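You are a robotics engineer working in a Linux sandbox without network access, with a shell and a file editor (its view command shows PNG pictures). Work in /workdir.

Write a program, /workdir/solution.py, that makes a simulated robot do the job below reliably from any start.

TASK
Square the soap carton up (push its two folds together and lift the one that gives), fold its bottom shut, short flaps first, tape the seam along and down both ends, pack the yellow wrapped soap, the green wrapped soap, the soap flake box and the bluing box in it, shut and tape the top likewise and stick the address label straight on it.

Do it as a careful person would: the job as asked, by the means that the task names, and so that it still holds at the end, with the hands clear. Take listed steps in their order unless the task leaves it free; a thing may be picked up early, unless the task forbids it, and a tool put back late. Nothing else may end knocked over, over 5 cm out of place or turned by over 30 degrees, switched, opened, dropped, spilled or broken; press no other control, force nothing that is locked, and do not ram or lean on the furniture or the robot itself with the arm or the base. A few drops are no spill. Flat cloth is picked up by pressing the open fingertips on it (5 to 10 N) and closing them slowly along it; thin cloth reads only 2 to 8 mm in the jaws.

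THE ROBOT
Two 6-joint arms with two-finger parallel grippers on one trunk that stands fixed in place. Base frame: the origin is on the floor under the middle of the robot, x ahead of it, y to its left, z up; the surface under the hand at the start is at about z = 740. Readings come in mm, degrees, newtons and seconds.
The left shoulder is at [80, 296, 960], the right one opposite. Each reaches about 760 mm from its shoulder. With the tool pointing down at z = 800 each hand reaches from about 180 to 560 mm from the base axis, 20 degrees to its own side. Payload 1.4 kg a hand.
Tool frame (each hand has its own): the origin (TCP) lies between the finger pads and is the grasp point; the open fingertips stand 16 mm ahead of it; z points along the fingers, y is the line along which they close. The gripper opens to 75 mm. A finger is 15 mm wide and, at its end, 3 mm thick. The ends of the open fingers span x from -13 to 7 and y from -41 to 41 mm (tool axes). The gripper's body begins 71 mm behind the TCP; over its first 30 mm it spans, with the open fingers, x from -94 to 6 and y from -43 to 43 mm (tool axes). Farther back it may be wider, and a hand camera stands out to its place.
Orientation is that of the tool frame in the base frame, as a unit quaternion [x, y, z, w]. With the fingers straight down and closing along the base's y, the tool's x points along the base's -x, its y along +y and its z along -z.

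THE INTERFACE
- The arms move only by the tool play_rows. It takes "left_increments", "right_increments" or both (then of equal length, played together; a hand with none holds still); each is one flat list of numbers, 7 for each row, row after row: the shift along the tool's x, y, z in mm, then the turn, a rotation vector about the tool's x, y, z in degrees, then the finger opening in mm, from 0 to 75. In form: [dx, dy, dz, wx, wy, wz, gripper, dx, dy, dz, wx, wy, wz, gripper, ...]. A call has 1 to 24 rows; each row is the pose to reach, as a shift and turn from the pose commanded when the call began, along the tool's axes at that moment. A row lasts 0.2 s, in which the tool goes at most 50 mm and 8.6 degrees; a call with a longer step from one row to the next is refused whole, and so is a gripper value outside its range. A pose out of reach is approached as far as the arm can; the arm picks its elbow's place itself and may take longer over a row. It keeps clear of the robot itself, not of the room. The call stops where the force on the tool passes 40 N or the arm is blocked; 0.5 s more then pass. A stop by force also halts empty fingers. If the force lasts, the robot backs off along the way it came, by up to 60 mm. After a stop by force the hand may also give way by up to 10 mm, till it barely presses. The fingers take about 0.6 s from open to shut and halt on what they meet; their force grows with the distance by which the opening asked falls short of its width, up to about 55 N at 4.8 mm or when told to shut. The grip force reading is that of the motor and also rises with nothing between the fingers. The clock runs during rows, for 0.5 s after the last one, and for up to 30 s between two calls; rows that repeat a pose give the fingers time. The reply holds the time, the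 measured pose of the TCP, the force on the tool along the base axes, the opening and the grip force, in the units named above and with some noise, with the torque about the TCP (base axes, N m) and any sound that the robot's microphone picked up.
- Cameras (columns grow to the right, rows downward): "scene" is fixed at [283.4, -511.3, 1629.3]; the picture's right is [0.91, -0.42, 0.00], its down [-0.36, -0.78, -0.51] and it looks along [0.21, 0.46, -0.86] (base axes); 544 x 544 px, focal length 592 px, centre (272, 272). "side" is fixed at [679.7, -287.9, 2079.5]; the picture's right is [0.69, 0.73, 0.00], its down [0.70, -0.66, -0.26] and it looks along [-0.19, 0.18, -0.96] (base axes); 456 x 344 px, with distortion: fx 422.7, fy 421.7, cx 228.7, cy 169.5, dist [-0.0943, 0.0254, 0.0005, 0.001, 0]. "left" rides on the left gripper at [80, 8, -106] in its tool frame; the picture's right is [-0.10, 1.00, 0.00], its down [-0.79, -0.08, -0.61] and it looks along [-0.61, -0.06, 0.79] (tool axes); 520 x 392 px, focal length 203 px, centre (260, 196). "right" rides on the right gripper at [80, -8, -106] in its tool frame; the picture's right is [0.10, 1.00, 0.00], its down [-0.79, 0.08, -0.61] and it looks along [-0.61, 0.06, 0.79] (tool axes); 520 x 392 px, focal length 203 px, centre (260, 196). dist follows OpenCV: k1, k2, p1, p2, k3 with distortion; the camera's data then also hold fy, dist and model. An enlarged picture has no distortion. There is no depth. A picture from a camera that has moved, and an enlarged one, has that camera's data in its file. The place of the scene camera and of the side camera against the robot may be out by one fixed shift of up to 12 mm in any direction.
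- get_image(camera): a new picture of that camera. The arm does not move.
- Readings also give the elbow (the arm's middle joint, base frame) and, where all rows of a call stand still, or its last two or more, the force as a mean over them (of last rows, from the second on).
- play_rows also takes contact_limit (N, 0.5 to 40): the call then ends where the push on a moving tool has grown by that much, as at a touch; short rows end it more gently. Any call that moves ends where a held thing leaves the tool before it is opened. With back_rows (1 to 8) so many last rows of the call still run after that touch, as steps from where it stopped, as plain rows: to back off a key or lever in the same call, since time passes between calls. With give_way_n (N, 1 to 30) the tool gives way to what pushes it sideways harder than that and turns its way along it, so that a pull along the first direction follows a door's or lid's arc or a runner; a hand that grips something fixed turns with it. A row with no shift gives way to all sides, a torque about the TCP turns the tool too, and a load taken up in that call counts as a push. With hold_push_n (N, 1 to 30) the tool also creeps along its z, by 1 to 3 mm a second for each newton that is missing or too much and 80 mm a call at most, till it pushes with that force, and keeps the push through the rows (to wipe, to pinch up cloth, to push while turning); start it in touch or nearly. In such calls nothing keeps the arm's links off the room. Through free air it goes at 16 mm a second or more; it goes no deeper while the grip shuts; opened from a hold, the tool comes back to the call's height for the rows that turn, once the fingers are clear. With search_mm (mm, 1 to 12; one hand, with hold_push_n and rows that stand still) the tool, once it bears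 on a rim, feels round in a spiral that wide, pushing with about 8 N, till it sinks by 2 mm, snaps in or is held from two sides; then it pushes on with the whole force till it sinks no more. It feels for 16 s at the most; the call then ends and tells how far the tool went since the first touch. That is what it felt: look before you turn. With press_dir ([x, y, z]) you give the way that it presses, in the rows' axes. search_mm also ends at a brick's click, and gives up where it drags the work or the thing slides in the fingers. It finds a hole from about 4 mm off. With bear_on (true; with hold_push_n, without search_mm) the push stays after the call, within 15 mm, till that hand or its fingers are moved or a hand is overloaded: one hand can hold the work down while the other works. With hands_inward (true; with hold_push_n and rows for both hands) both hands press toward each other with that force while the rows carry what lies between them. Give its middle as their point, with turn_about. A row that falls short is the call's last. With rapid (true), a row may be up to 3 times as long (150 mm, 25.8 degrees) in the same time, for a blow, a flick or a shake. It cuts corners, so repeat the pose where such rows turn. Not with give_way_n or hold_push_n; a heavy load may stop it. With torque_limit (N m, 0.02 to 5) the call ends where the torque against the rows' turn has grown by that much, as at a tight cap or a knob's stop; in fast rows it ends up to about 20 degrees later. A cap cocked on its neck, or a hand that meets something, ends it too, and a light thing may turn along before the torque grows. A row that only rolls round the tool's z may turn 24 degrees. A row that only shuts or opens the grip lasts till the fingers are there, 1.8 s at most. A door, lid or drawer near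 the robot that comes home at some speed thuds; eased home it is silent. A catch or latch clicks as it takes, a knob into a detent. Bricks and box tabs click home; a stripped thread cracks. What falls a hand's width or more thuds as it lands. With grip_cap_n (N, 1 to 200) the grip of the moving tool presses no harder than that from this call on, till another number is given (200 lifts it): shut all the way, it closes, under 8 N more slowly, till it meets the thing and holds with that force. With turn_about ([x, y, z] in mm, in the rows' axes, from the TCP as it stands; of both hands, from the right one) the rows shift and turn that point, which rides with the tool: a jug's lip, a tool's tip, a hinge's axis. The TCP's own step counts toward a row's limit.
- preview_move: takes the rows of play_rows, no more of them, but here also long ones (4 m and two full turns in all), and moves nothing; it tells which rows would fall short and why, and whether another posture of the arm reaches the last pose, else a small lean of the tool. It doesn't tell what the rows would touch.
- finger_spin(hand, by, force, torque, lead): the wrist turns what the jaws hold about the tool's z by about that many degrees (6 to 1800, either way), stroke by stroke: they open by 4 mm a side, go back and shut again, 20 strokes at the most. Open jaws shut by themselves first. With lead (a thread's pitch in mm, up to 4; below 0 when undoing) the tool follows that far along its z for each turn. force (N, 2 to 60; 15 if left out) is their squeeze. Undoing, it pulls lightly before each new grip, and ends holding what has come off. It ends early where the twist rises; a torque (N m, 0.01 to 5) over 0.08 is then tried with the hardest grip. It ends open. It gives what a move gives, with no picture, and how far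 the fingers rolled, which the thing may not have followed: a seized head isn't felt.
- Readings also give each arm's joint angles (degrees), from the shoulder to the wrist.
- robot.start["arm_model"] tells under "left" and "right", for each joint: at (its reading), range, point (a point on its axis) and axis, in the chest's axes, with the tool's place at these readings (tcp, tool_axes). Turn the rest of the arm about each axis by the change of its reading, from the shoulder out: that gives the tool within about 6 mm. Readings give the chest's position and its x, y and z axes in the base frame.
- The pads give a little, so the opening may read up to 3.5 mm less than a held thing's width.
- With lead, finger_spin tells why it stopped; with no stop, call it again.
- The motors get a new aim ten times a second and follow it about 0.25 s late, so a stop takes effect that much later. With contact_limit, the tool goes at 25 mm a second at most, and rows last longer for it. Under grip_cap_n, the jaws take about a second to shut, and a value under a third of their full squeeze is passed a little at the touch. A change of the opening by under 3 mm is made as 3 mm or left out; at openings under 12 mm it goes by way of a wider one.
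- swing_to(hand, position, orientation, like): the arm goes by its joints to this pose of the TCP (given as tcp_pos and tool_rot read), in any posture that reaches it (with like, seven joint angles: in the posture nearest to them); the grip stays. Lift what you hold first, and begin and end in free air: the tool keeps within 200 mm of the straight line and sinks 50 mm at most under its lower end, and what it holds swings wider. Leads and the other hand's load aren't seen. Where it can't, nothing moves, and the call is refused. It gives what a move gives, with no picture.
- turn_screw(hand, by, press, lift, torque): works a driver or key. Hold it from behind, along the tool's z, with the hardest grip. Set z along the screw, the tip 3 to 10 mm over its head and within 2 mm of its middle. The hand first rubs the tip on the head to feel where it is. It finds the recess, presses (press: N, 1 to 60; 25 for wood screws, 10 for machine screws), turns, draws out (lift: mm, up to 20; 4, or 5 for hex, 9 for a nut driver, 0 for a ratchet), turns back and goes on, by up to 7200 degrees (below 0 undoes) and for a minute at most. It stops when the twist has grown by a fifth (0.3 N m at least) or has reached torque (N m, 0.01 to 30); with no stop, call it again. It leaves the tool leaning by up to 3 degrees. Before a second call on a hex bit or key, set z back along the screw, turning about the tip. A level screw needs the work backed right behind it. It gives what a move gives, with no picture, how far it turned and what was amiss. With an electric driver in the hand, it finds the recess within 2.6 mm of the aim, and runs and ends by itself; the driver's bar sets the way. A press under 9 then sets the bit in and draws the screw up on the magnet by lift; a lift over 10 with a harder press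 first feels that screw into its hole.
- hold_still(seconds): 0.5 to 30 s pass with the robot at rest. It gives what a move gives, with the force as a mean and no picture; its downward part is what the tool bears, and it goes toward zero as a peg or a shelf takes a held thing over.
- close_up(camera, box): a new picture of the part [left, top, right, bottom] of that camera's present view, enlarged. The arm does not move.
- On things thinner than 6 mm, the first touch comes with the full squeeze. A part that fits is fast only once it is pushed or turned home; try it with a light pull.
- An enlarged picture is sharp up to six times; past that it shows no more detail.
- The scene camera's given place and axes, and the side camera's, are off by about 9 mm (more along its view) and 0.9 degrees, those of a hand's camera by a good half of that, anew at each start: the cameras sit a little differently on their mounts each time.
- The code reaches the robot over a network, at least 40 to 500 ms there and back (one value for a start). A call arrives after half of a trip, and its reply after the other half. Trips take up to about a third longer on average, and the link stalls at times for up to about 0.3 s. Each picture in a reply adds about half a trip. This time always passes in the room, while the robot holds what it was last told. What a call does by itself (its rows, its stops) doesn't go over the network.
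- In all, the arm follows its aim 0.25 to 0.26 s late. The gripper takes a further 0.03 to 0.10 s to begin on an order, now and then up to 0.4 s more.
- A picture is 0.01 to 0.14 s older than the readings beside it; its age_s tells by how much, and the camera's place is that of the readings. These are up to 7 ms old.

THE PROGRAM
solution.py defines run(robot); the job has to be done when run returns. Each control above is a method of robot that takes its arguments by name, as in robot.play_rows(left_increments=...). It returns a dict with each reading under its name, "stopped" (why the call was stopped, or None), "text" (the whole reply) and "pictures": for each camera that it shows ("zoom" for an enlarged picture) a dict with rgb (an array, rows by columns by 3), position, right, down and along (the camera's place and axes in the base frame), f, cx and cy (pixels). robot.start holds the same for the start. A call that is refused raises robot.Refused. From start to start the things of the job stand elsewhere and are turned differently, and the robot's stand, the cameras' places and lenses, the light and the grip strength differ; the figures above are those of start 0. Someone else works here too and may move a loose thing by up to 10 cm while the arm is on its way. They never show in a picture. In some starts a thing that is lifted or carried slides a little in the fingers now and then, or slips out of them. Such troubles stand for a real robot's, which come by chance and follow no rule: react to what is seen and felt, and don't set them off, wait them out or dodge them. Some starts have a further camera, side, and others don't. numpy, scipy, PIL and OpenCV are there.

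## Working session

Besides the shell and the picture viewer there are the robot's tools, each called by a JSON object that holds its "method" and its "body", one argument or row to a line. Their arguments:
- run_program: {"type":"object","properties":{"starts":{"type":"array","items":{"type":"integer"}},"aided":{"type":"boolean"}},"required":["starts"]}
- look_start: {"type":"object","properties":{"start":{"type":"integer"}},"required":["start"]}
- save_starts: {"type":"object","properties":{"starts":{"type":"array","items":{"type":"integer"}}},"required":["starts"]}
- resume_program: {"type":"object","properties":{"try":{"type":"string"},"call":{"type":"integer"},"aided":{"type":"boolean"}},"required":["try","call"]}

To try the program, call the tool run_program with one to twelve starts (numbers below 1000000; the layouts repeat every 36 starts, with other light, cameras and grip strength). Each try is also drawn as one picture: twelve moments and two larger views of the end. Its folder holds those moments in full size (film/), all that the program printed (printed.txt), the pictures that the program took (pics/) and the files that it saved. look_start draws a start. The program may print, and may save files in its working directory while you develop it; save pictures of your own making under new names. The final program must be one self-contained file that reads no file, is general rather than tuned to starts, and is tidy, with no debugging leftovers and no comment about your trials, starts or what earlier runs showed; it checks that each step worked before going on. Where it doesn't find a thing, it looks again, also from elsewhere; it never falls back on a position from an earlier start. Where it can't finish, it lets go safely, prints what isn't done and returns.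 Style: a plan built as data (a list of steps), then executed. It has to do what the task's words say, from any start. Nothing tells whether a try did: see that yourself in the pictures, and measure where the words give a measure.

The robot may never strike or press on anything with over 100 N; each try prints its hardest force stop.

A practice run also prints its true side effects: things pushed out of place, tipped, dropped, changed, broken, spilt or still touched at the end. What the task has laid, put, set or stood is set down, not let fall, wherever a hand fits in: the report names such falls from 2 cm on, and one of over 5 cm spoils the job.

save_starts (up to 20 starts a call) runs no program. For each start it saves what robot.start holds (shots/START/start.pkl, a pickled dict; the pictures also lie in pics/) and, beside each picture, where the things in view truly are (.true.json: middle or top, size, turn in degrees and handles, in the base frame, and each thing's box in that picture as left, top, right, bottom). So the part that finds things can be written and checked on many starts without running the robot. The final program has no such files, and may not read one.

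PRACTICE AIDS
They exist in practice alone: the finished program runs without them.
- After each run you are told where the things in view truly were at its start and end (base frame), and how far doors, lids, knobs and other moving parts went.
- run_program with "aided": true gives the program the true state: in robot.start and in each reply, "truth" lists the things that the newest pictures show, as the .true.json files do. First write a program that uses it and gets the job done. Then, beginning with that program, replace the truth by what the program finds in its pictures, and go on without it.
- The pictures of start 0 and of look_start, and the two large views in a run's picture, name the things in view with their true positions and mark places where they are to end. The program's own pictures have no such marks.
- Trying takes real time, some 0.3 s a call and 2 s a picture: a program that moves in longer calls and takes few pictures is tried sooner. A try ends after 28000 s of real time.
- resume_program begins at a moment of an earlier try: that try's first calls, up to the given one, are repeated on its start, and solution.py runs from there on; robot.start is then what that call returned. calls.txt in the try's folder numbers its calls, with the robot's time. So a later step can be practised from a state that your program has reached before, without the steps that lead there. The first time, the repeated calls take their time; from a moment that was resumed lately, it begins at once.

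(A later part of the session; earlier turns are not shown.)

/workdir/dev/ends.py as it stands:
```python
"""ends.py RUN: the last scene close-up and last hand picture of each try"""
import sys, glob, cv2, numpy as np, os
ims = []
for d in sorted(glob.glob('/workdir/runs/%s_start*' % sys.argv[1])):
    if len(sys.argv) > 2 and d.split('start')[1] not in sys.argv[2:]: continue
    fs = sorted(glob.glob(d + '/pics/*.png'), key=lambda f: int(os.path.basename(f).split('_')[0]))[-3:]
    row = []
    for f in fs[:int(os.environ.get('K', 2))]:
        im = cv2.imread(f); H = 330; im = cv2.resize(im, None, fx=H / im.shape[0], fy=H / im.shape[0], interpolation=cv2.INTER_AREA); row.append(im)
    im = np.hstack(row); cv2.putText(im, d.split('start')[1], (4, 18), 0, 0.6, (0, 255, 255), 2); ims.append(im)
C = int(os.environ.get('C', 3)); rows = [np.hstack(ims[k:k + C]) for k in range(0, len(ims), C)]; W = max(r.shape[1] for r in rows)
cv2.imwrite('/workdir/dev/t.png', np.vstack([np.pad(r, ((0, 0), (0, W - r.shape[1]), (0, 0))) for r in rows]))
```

```bash
cd /workdir; export OMP_NUM_THREADS=1 OPENBLAS_NUM_THREADS=1; python3 dev/ends.py 092; cp dev/t.png dev/t2.png; python3 dev/cv.py 092 1083 -l 100 1010
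```

```text
47:101 48:102 49:103 50:104 51:106 52:107 53:108 54:109 55:114 56:114Z 57:114Z 58:116 59:117 60:118 61:119 62:120 63:121 64:122 65:125 66:127 67:128 68:130 69:130 70:131 71:133 72:135 73:136 74:138 75:139 76:141 77:142Z 78:142I 79:142I 80:145 81:147 82:150 83:150Z 84:150I 85:150I 86:155 87:155Z 88:155I 89:155I 90:157 91:161 92:163 93:169 94:170 95:172 96:173 97:176 98:184hold_still 99:187 100:192 101:192Z 102:192Z 103:192Z 104:227 105:227Z 106:227I 107:227I 108:233 109:235 110:236 111:239 112:240 113:243 114:244 115:249 116:250 117:252 118:253 119:258 120:258Z 121:258Z 122:258Z 123:289 124:290 125:291 126:291Z 127:291Z 128:291Z 129:303 130:303Z 131:303I 132:303I 133:309 134:310 135:312 136:314 137:316 138:324hold_still 139:328 140:333 141:333Z 142:334Z 143:334Z 144:365 145:365Z 146:365Z 147:365Z 148:396 149:397 150:398 151:398Z 152:398Z 153:398Z 154:403I 155:403I 156:403I 157:434 158:434Z 159:434Z 160:435Z 161:440I 162:440I 163:440I 164:471Z 165:471Z 166:471Z 167:480 168:480I 169:480I 170:480I 171:483 172:484I 173:484I 174:490 175:491 176:491I 177:491I 178:524 179:524Z 180:525I 181:525I 182:535 183:535Z 184:535Z 185:535I 186:540 187:541 188:542 189:542Z 190:542Z 191:543I 192:544I 193:544I 194:544I 195:560 196:560Z 197:560Z 198:560I 199:562I 200:562I 201:562I 202:578Z 203:578Z 204:578I 205:584 206:584I 207:584I 208:584I 209:587 210:587I 211:587I 212:593 213:594 214:595I 215:595I 216:624 217:627 218:627Z 219:627Z 220:627I 221:632 222:632I 223:632I 224:633I 225:636 226:636I 227:636I 228:642 229:643 230:643I 231:643I 232:669 233:669Z 234:669I 235:669I 236:678 237:680 238:680Z 239:680Z 240:680I 241:691 242:692 243:692Z 244:692I 245:692I 246:702 247:703 248:703Z 249:704Z 250:704I 251:709 252:710 253:711 254:711Z 255:711Z 256:711I 257:712I 258:712I 259:712I 260:727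 261:727Z 262:727Z 263:727I 264:728I 265:728I 266:728I 267:746 268:748 269:748Z 270:748I 271:748I 272:757 273:759 274:759Z 275:759Z 276:759I 277:768 278:769 279:772 280:776 281:779 282:779Z 283:779I 284:779I 285:784 286:784Z 287:784I 288:784I 289:794 290:794Z 291:794Z 292:794Z 293:803 294:804 295:808 296:810 297:815 298:817 299:818 300:820 301:823 302:831hold_still 303:834 304:839 305:839Z 306:839Z 307:840Z 308:867 309:867Z 310:867Z 311:867Z 312:895 313:896 314:897 315:897Z 316:897Z 317:897Z 318:901I 319:901I 320:901I 321:936 322:936Z 323:936I 324:936I 325:941 326:947 327:948 328:949 329:951 330:953 331:962hold_still 332:965 333:970 334:970Z 335:970I 336:970Z 337:1001 338:1002 339:1003 340:1003Z 341:1003Z 342:1004Z
```

View /workdir/dev/t2.png

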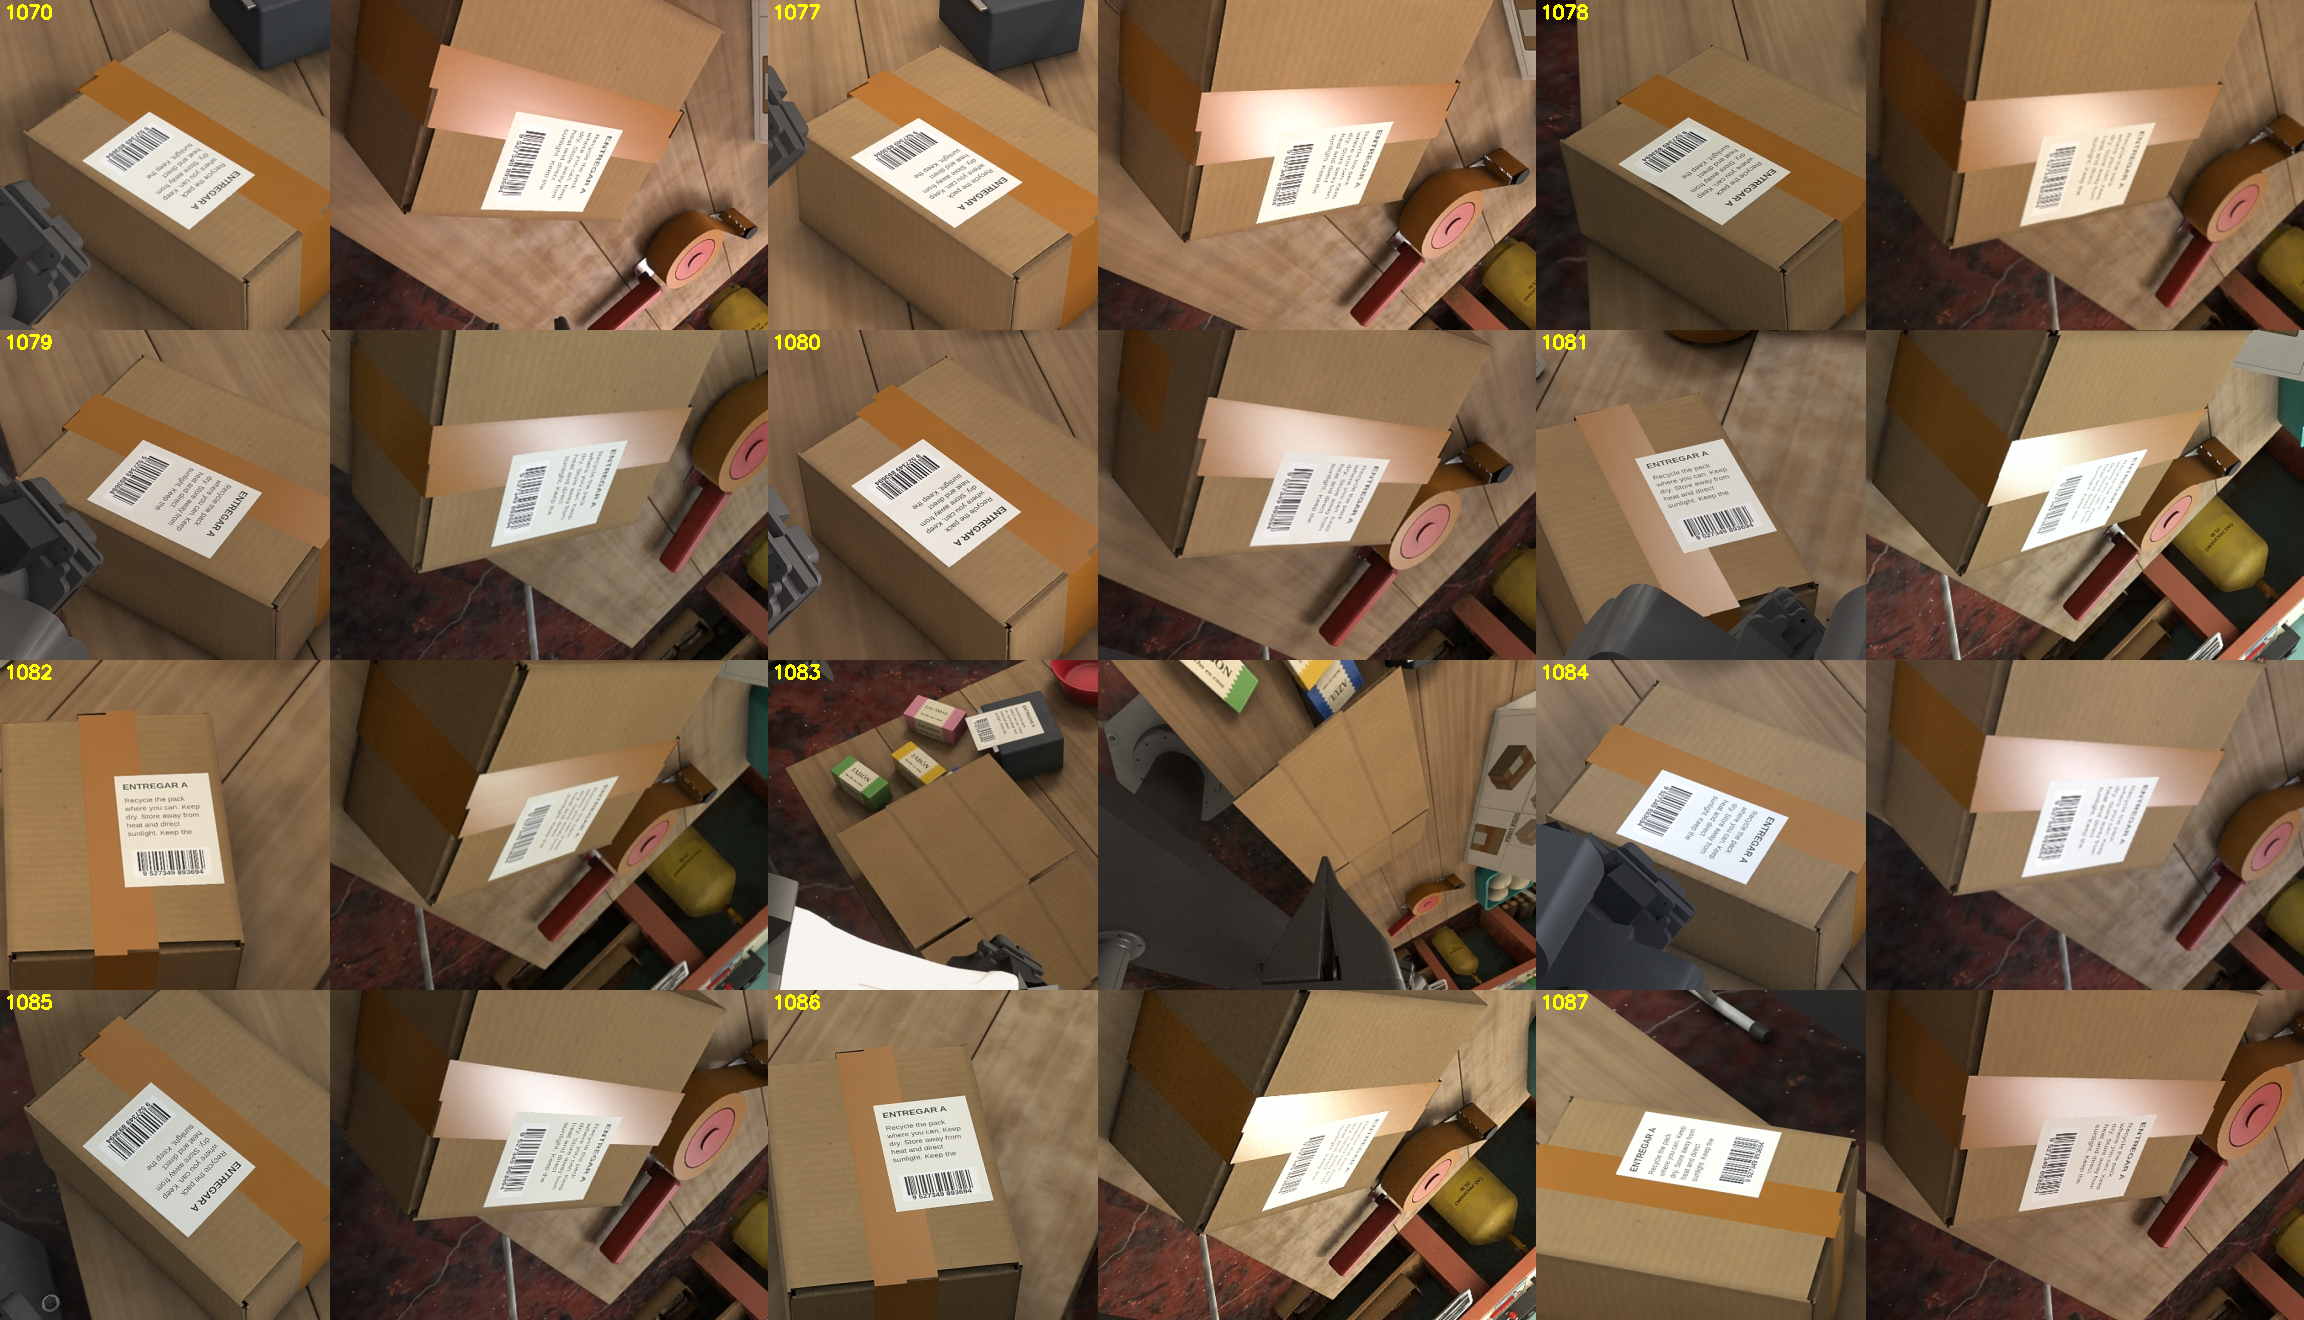

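View /workdir/runs/092_start1083/film.png

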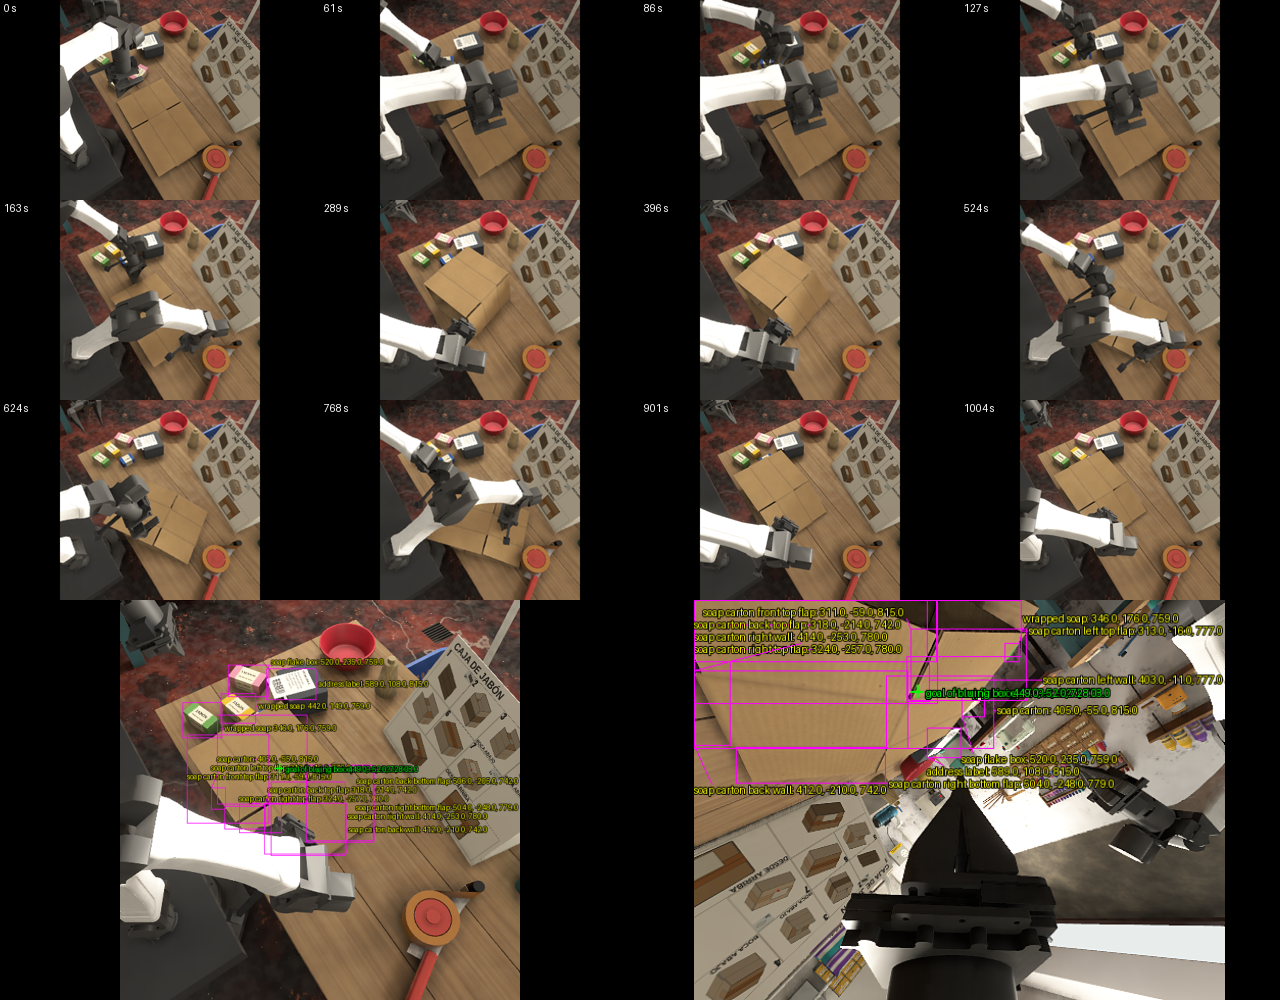

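```bash
cd /workdir; export OMP_NUM_THREADS=1 OPENBLAS_NUM_THREADS=1; python3 dev/cv.py 092 1080 -l 900 1110; cat src/o_tape.py | sed -n 1,260p
```

```text
477:901 478:901Z 479:902I 480:902I 481:905 482:906 483:908 484:911 485:911Z 486:911I 487:911I 488:918 489:918Z 490:918I 491:921 492:922 493:923 494:924 495:926 496:926I 497:928 498:934 499:936 500:936I 501:938 502:940 503:941 504:944 505:945 506:947 507:949 508:951 509:955 510:957 511:962 512:964 513:967 514:968 515:970 516:971 517:973 518:974 519:976 520:977 521:981 522:988 523:988 524:990 525:991 526:993 527:994 528:1000 529:1002 530:1002Z 531:1002Z 532:1002Z 533:1004Z 534:1004Z 535:1004Z 536:1008 537:1008I 538:1008I 539:1008I 540:1012 541:1012I 542:1012I 543:1018 544:1019 545:1019I 546:1020I 547:1024 548:1024Z 549:1024I 550:1027 551:1028 552:1029 553:1030 554:1032 555:1033 556:1034 557:1036 558:1038 559:1038 560:1040 561:1041 562:1042 563:1042Z 564:1043I 565:1051 566:1054 567:1054Z 568:1054Z 569:1056 570:1057 571:1058 572:1060 573:1061 574:1062 575:1063 576:1065 577:1068 578:1073 579:1073Z 580:1073I 581:1074I 582:1076 583:1078 584:1082 585:1083 586:1084 587:1086 588:1087 589:1090 590:1091 591:1093 592:1094 593:1097 594:1099 595:1102 596:1103Z 597:1103Z 598:1103Z 599:1104Z 600:1104Z 601:1104Z

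# ---------------------------------------------------------------- taping

FOR_TAPING = gun_grasp(178, 10, True)
STEEP, LOW = 86, 42


def gun_strain(job, gun, grasp):
    lifted = gun.shifted(55 * UP)
    return worst([Stance({"right": p}, openings={"right": 52}) for p in (gun @ grasp, (gun @ grasp).backed(70), lifted @ grasp)],
                 job.obstacles("gun"))


def bearing(job, gun, force=(0, 0, 0)):
    """The pose to command so that the held gun stands at a pose, its roller pushing with a force."""
    grasp = job.holding["right"][1]
    pose = pushing("right", gun @ grasp, GUN_WEIGHT * UP, grasp.inv()(GUN_MIDDLE))
    return pushing("right", pose, force, grasp.inv().p)


def rolled(gun, roll):
    """The gun turned about its handle, and how high it then has to be lifted to rest on its edge."""
    return gun @ Pose((0, HANDLE_Y, 0), rx(roll)) @ Pose((0, -HANDLE_Y, 0)), 82 * abs(sin(roll)) * UP


def find_gun_again(job):
    """Whether the gun is still about where it was."""
    expected = job.gun
    pose = see_close(job, gun_model(), expected @ Pose(ROLL), 380, "right")
    job.gun = pose @ Pose(-ROLL) if pose else search(job, find_gun, "tape gun")
    return pose and np.dot(job.gun.gap(expected), (1, 2)) < 25


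def take_gun(job, grasp, roll=0.0):
    rig = job.rig
    job.travel({"right": (rolled(job.gun, roll)[0] @ grasp).backed(70)}, {"right": 52}, rest=2)
    if not find_gun_again(job):
        raise Trouble("the tape gun has been moved")
    gun, lift = rolled(job.gun, roll)
    close_in(rig, "right", (gun @ grasp).backed(42), gun @ grasp)
    along, _, height = gun.inv()(rig.pose("right").p)
    rig.set_grip("right", 30, rest=1, grip_cap_n=200)
    rig.work_fingers({"right": rig.aim["right"].shifted(lift / 2)}, 0, rest=4)
    if not 17 < rig.opening("right") < 29:
        raise Trouble("the fingers missed the tape gun's handle")
    job.take_up("right", "gun", Pose((along, HANDLE_Y, height), grasp.R), GUN_BALLS)


def release_gun(job, gun, roll=0.0):
    rig, pose = job.rig, rolled(gun, roll)[0] @ job.holding["right"][1]
    rig.go("right", pose.shifted(rolled(gun, roll)[1] / 2 - UP), step=10, rest=1)
    rig.set_grip("right", 52)
    job.let_be("right", gun)
    rig.go("right", pose.backed(75), step=25)


def lay_gun(job, gun):
    job.travel({"right": bearing(job, gun.shifted(50 * UP))})
    job.rig.go("right", bearing(job, gun.shifted(8 * UP)), step=12)
    release_gun(job, gun)


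def shift_gun(job, goal, slack=0.0):
    """Slides the gun to the goal, give or take the slack; where it lies far out, the hand leans and tips it."""
    middle = Pose(GUN_MIDDLE)

    def eased(x):
        dx, dy, yaw = slack * np.tanh(x[4:])
        return goal @ middle @ Pose((dx, dy, 0), rz(0.75 * yaw)) @ middle.inv()

    def stances(x):
        return [Stance({"right": (rolled(gun, roll)[0] @ gun_grasp(*x[:2], False)).backed(back)}, openings={"right": 52})
                for gun, roll in ((job.gun, x[2]), (eased(x), x[3])) for back in (0, 70)]

    x = tune(stances, (232, 10, 0, 0, 0, 0, 0), (5, 12, 4, 2, 0.5, 0.5, 0.5), job.obstacles("gun"))[0]
    log('  shift gun', x, round(DEV.strain, 1), np.array(job.gun.gap(goal)))  # DEV
    take_gun(job, gun_grasp(*x[:2], False), x[2])
    first, last = (Pose.shifted(*rolled(gun, roll)) @ middle for gun, roll in ((job.gun, x[2]), (eased(x), x[3])))
    way = [first.towards(last, k) @ middle.inv() @ job.holding["right"][1] for k in np.linspace(0, 1, 6)]
    job.rig.go("right", *[pose.shifted(3 * UP) for pose in way], step=15, spin=6, rest=1)
    job.rig.settle("right", way[-1].shifted(UP), within=3, tries=2)
    release_gun(job, eased(x), x[3])


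def handy_gun_pose(job, near):
    """The nearest pose in which the gun lies free and can be held as taping needs."""
    middle, others, best = Pose(GUN_MIDDLE), job.obstacles("gun") + working_zone(job.work), (np.inf, None)
    changes = itertools.product(range(-140, 41, 20), range(-60, 161, 20), range(-12, 67, 6))
    for cost, x, y, yaw in sorted((math.hypot(x, y) / 25 + abs(yaw) / 12, x, y, yaw) for x, y, yaw in changes):
        if cost > best[0]:
            break
        gun = (near @ middle @ Pose(R=rz(yaw))).shifted((x, y, 0)) @ middle.inv()
        if job.rig.room("right", gun @ FOR_TAPING) < 0 or not job.table.holds(gun([ROLL, (-225, HANDLE_Y, 0)]), 10).all():
            continue
        crowded = max(0, 15 - clearances(placed(gun, GUN_BALLS), others).min())
        best = min(best, (cost + gun_strain(job, gun, FOR_TAPING) + crowded, gun), key=lambda option: option[0])
    if not best[1]:
        raise Trouble("no place to take the tape gun from")
    return best[1]


def ready_gun(job):
    for _ in range(3):
        if gun_strain(job, job.gun, FOR_TAPING) < 10:
            return
        shift_gun(job, handy_gun_pose(job, job.gun))
        find_gun_again(job)
    raise Trouble("the tape gun does not come to lie within reach")


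def return_gun(job):
    for attempt in range(3):
        far, turned = (job.gun @ Pose(GUN_MIDDLE)).gap(job.gun_home @ Pose(GUN_MIDDLE))
        log('  gun from home', round(far), round(turned))  # DEV
        if far < (38 if attempt else 25) and turned < (23 if attempt else 15):
            return
        shift_gun(job, job.gun_home, 22 / (1 + attempt / 2))
        find_gun_again(job)
    raise Trouble("the tape gun is not back in its place")


def far_hold(box, x, gap=0.0):
    """The closed left hand on the far flap, out of the gun's way."""
    return touching(leaning(box, *x[1:]), box((66, limited(x[0], 105), LONG_HINGE + BOARD / 2)), UP, gap)


def far_hold_plan(job):
    box = job.carton.pose
    guns = [gun_at(box, *place) for place in ((40, 12, 85), (123, 12, 46), (153, 2, 42), (136, -56, 42), (165, -30, 46))]

    def stances(x):
        return [Stance({"left": far_hold(box, x), "right": gun @ FOR_TAPING}, carton_blocks(box, SHUT), {"right": 22},
                       placed(gun, GUN_BALLS), apart=31) for gun in guns]

    x = tune(stances, (60, 40, 42, -60), (40, 25, 25, 40), job.obstacles("carton", "gun"), [(60, 25, 55, -95), (110, 45, 45, -70)])[0]
    log('  far hold', x, round(DEV.strain, 1))  # DEV
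    return functools.partial(far_hold, box, x)


def roll_in_hand(job):
    """Where the hand's camera sees the roll: along the handle and along the fingers, the ways in which the gun can slide."""
    view, model = job.rig.look("right"), gun_model()
    view.pose = (job.rig.pose("right") @ job.holding["right"][1].inv() @ Pose(ROLL, rx(90))).inv() @ view.pose
    view.free = np.ones_like(view.free)
    return Sight([view], np.zeros(3), 160).fit(model, Pose(R=rx(-90)), 32, 6).p[:2]


def aim_gun(job):
    """Takes the gun to the carton's right end, and takes it anew if it slides in the fingers on the way."""
    for attempt in range(4):
        take_gun(job, FOR_TAPING)
        seated = roll_in_hand(job)
        job.rig.go("right", bearing(job, job.gun.shifted(60 * UP)), step=20)
        job.travel({"right": bearing(job, gun_at(job.carton.pose, -165, -48, STEEP))}, rest=1)
        dev_gun(job, 'ready')  # DEV
        slid = roll_in_hand(job) - seated
        log('  grasp', seated, slid)  # DEV
        if np.linalg.norm(slid * (1, 0.6)) < 4 + attempt:
            return
        lay_gun(job, job.gun)
    raise Trouble("the tape gun keeps sliding in the fingers")


def run_tape(job, across, hold):
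    """Rolls the tape up the right end, along the seam and down the left end, and cuts it.
    The left hand keeps the flaps down: across the seam at first, then on the far flap."""
    rig, box, top = job.rig, job.carton.pose, -3.0

    def gun(along, height, rise, push=0.0, press=0.0):
        return bearing(job, gun_at(box, along, top + height, rise), box.R @ vec(0, push, -press))

    def roller():
        return (box.inv() @ rig.pose("right") @ job.holding["right"][1].inv()).p - (0, 0, LONG_HINGE + BOARD / 2)

    def holding(pose, push, press):
        return pushing("left", pose, box.R @ vec(0, push, -press))

    rig.go("right", gun(-160, -54, STEEP), gun(-140, -54, STEEP), step=15)
    rig.both([{"right": gun(-135, -54, STEEP, 6), "left": holding(across, -2.5, 12)}], step=10, rest=1)
    right_end = roller()[1]
    dev_gun(job, 'wall')  # DEV
    rig.go("right", gun(right_end, -18, STEEP, 6), step=10)
    rig.heard.clear()
    rig.go("right", gun(right_end, 18, STEEP, 4.5), step=5)
    dev_gun(job, 'over')  # DEV
    rig.both([{"right": gun(right_end + 23, 24, STEEP), "left": holding(across, 0, 12)}], step=10)
    rig.go("right", gun(right_end + 25, 12, STEEP, 0.5, 5), step=8)
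    dev_gun(job, 'down')  # DEV
    rig.go("right", gun(-25, 12, 90, 0.5, 5), step=14)
    top += roller()[2] - ROLLER
    dev_gun(job, 'mid')  # DEV
    rig.go("left", across.shifted(25 * UP), step=25)
    job.travel({"left": hold(25)}, {"left": 0})
    rig.go("left", hold(), holding(hold(), 0, 9), step=12, rest=1)
    rig.go("right", gun(40, 12, 85, 0.5, 6), gun(70, 12, 70, 0.5, 8), gun(98, 12, 55, 0.5, 8), gun(112, 12, 48, 0.5, 6), step=10)
    dev_gun(job, 'end')  # DEV
    left_end = right_end + 2 * (HALF_LENGTH + BOARD / 2 + ROLLER) - 1
    for landing in (-8, -14):
        rig.go("right", gun(left_end + 4, 12, LOW, 0.5, 4), gun(left_end + 15, 8, LOW, 0, 2), step=6)
        dev_gun(job, 'drop')  # DEV
        rig.go("right", gun(left_end + 14, landing - 2, LOW), gun(left_end + 4, landing, LOW), step=8)
        dev_gun(job, 'off')  # DEV
        rig.both([{"right": gun(left_end, landing, LOW, -5.5), "left": holding(hold(), 2, 9)}], step=8, rest=1)
        dev_gun(job, 'wall2')  # DEV
        rig.go("right", gun(left_end, -40, LOW, -5.5), step=10)
        dev_gun(job, 'half')  # DEV
        if roller()[2] < -24:
            break
    whole = "rip" in rig.heard and "snap" not in rig.heard
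    rig.go("right", gun(left_end, -60, LOW, -5.5), step=10, rest=1)
    dev_gun(job, 'bottom')  # DEV
    rig.both([{"right": gun(left_end + 8, -58, LOW), "left": holding(hold(), 0, 9)}], step=15)
    dev_gun(job, 'c0')  # DEV
    rig.go("right", gun(left_end + 25, -50, 55), step=15)
    dev_gun(job, 'c1')  # DEV
    rig.go("left", hold(20), hold(20).shifted(box.R @ vec(0, 30, 20)), step=25)
    dev_gun(job, 'c2')  # DEV
    rig.go("right", gun(left_end + 45, 20, 55), gun(165, 65, 80), gun(60, 70, 90), step=25, may_stop=True)
    dev_gun(job, 'cut')  # DEV
    return whole


def tape_shows(job, views):
    """Whether tape is seen all along the seam and well down both ends, more orange or shinier than the card beside it.
    At the rim of a glare it has the colour of card, so a lone spot on the seam may lack."""
    top, wall = LONG_HINGE + BOARD / 2, HALF_LENGTH + BOARD / 2
    spots = [(y, top) for y in np.linspace(-105, 105, 8)] + [(side * wall, top - depth) for side in (-1, 1) for depth in (14, 32)]
    points = job.carton.pose([[(x, y, z) for x in (-45, -9, 0, 9, 45)] for y, z in spots])
    normals = np.array([UP if z == top else np.sign(y) * job.carton.pose.R[:, 1] for y, z in spots])
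    contrasts = []
    for view in views:
        logs = np.log(view.sample(cv2.blur(view.rgb, (3, 3)), points) + 8.0)
        excess = np.median(logs[:, 1:4], axis=1) - logs[:, [0, 4]].mean(1)
        contrast = np.maximum(excess[:, 0] - excess[:, 2], excess.max(1))
        behind = hidden(view.pose.p, points.reshape(-1, 3), job.carton.blocks()).reshape(points.shape[:2])
        rays = view.pose.p - points[:, 2]
        facing = (normals * rays).sum(1) > 0.17 * np.linalg.norm(rays, axis=1)
        contrasts.append(np.where((view.sees(points) & ~behind).all(1) & facing, contrast, -np.inf))
    log('  tape', *['%s %s' % (v.camera[0], np.round(100 * np.maximum(c, -0.99)).astype(int)) for v, c in zip(views, contrasts)])  # DEV
    keep(job, 'tape', views, job.carton.model(), job.carton.pose, 380)  # DEV
    best = np.max(contrasts, axis=0)
    on_seam, on_ends = np.split(np.isfinite(best) & (best < 0.12), [8])
    return not (on_ends.any() or (on_seam[1:] & on_seam[:-1]).any())


def tape(job):
    bring_to_work(job, 42, 9)
    for flap in LONG_FLAPS:
        if job.carton.upper[flap] < 30:
            fold_long_flap(job, flap)
    ready_gun(job)
    across, hold = press_flaps_shut(job), far_hold_plan(job)
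    aim_gun(job)
    unbroken = run_tape(job, across, hold)
    end_pressing(job)
    lay_gun(job, job.gun)
    stand_back(job)
    see_carton(job, reach=32, swing=10)
    if unbroken and (tape_shows(job, job.rig.look_at(job.carton.pose.p, 380)) or tape_shows(job, look_from_elsewhere(job))):
        return
```

```bash
cd /workdir; export OMP_NUM_THREADS=1 OPENBLAS_NUM_THREADS=1; H=520 C=5 python3 dev/cv.py 092 1080:530-546,596-601; sed -n 260,275p src/o_tape.py
```

```text
19
        return
    stand_back(job)
    see_carton(job, *LONG_FLAPS)
    raise Trouble("the tape does not run the whole way")
```

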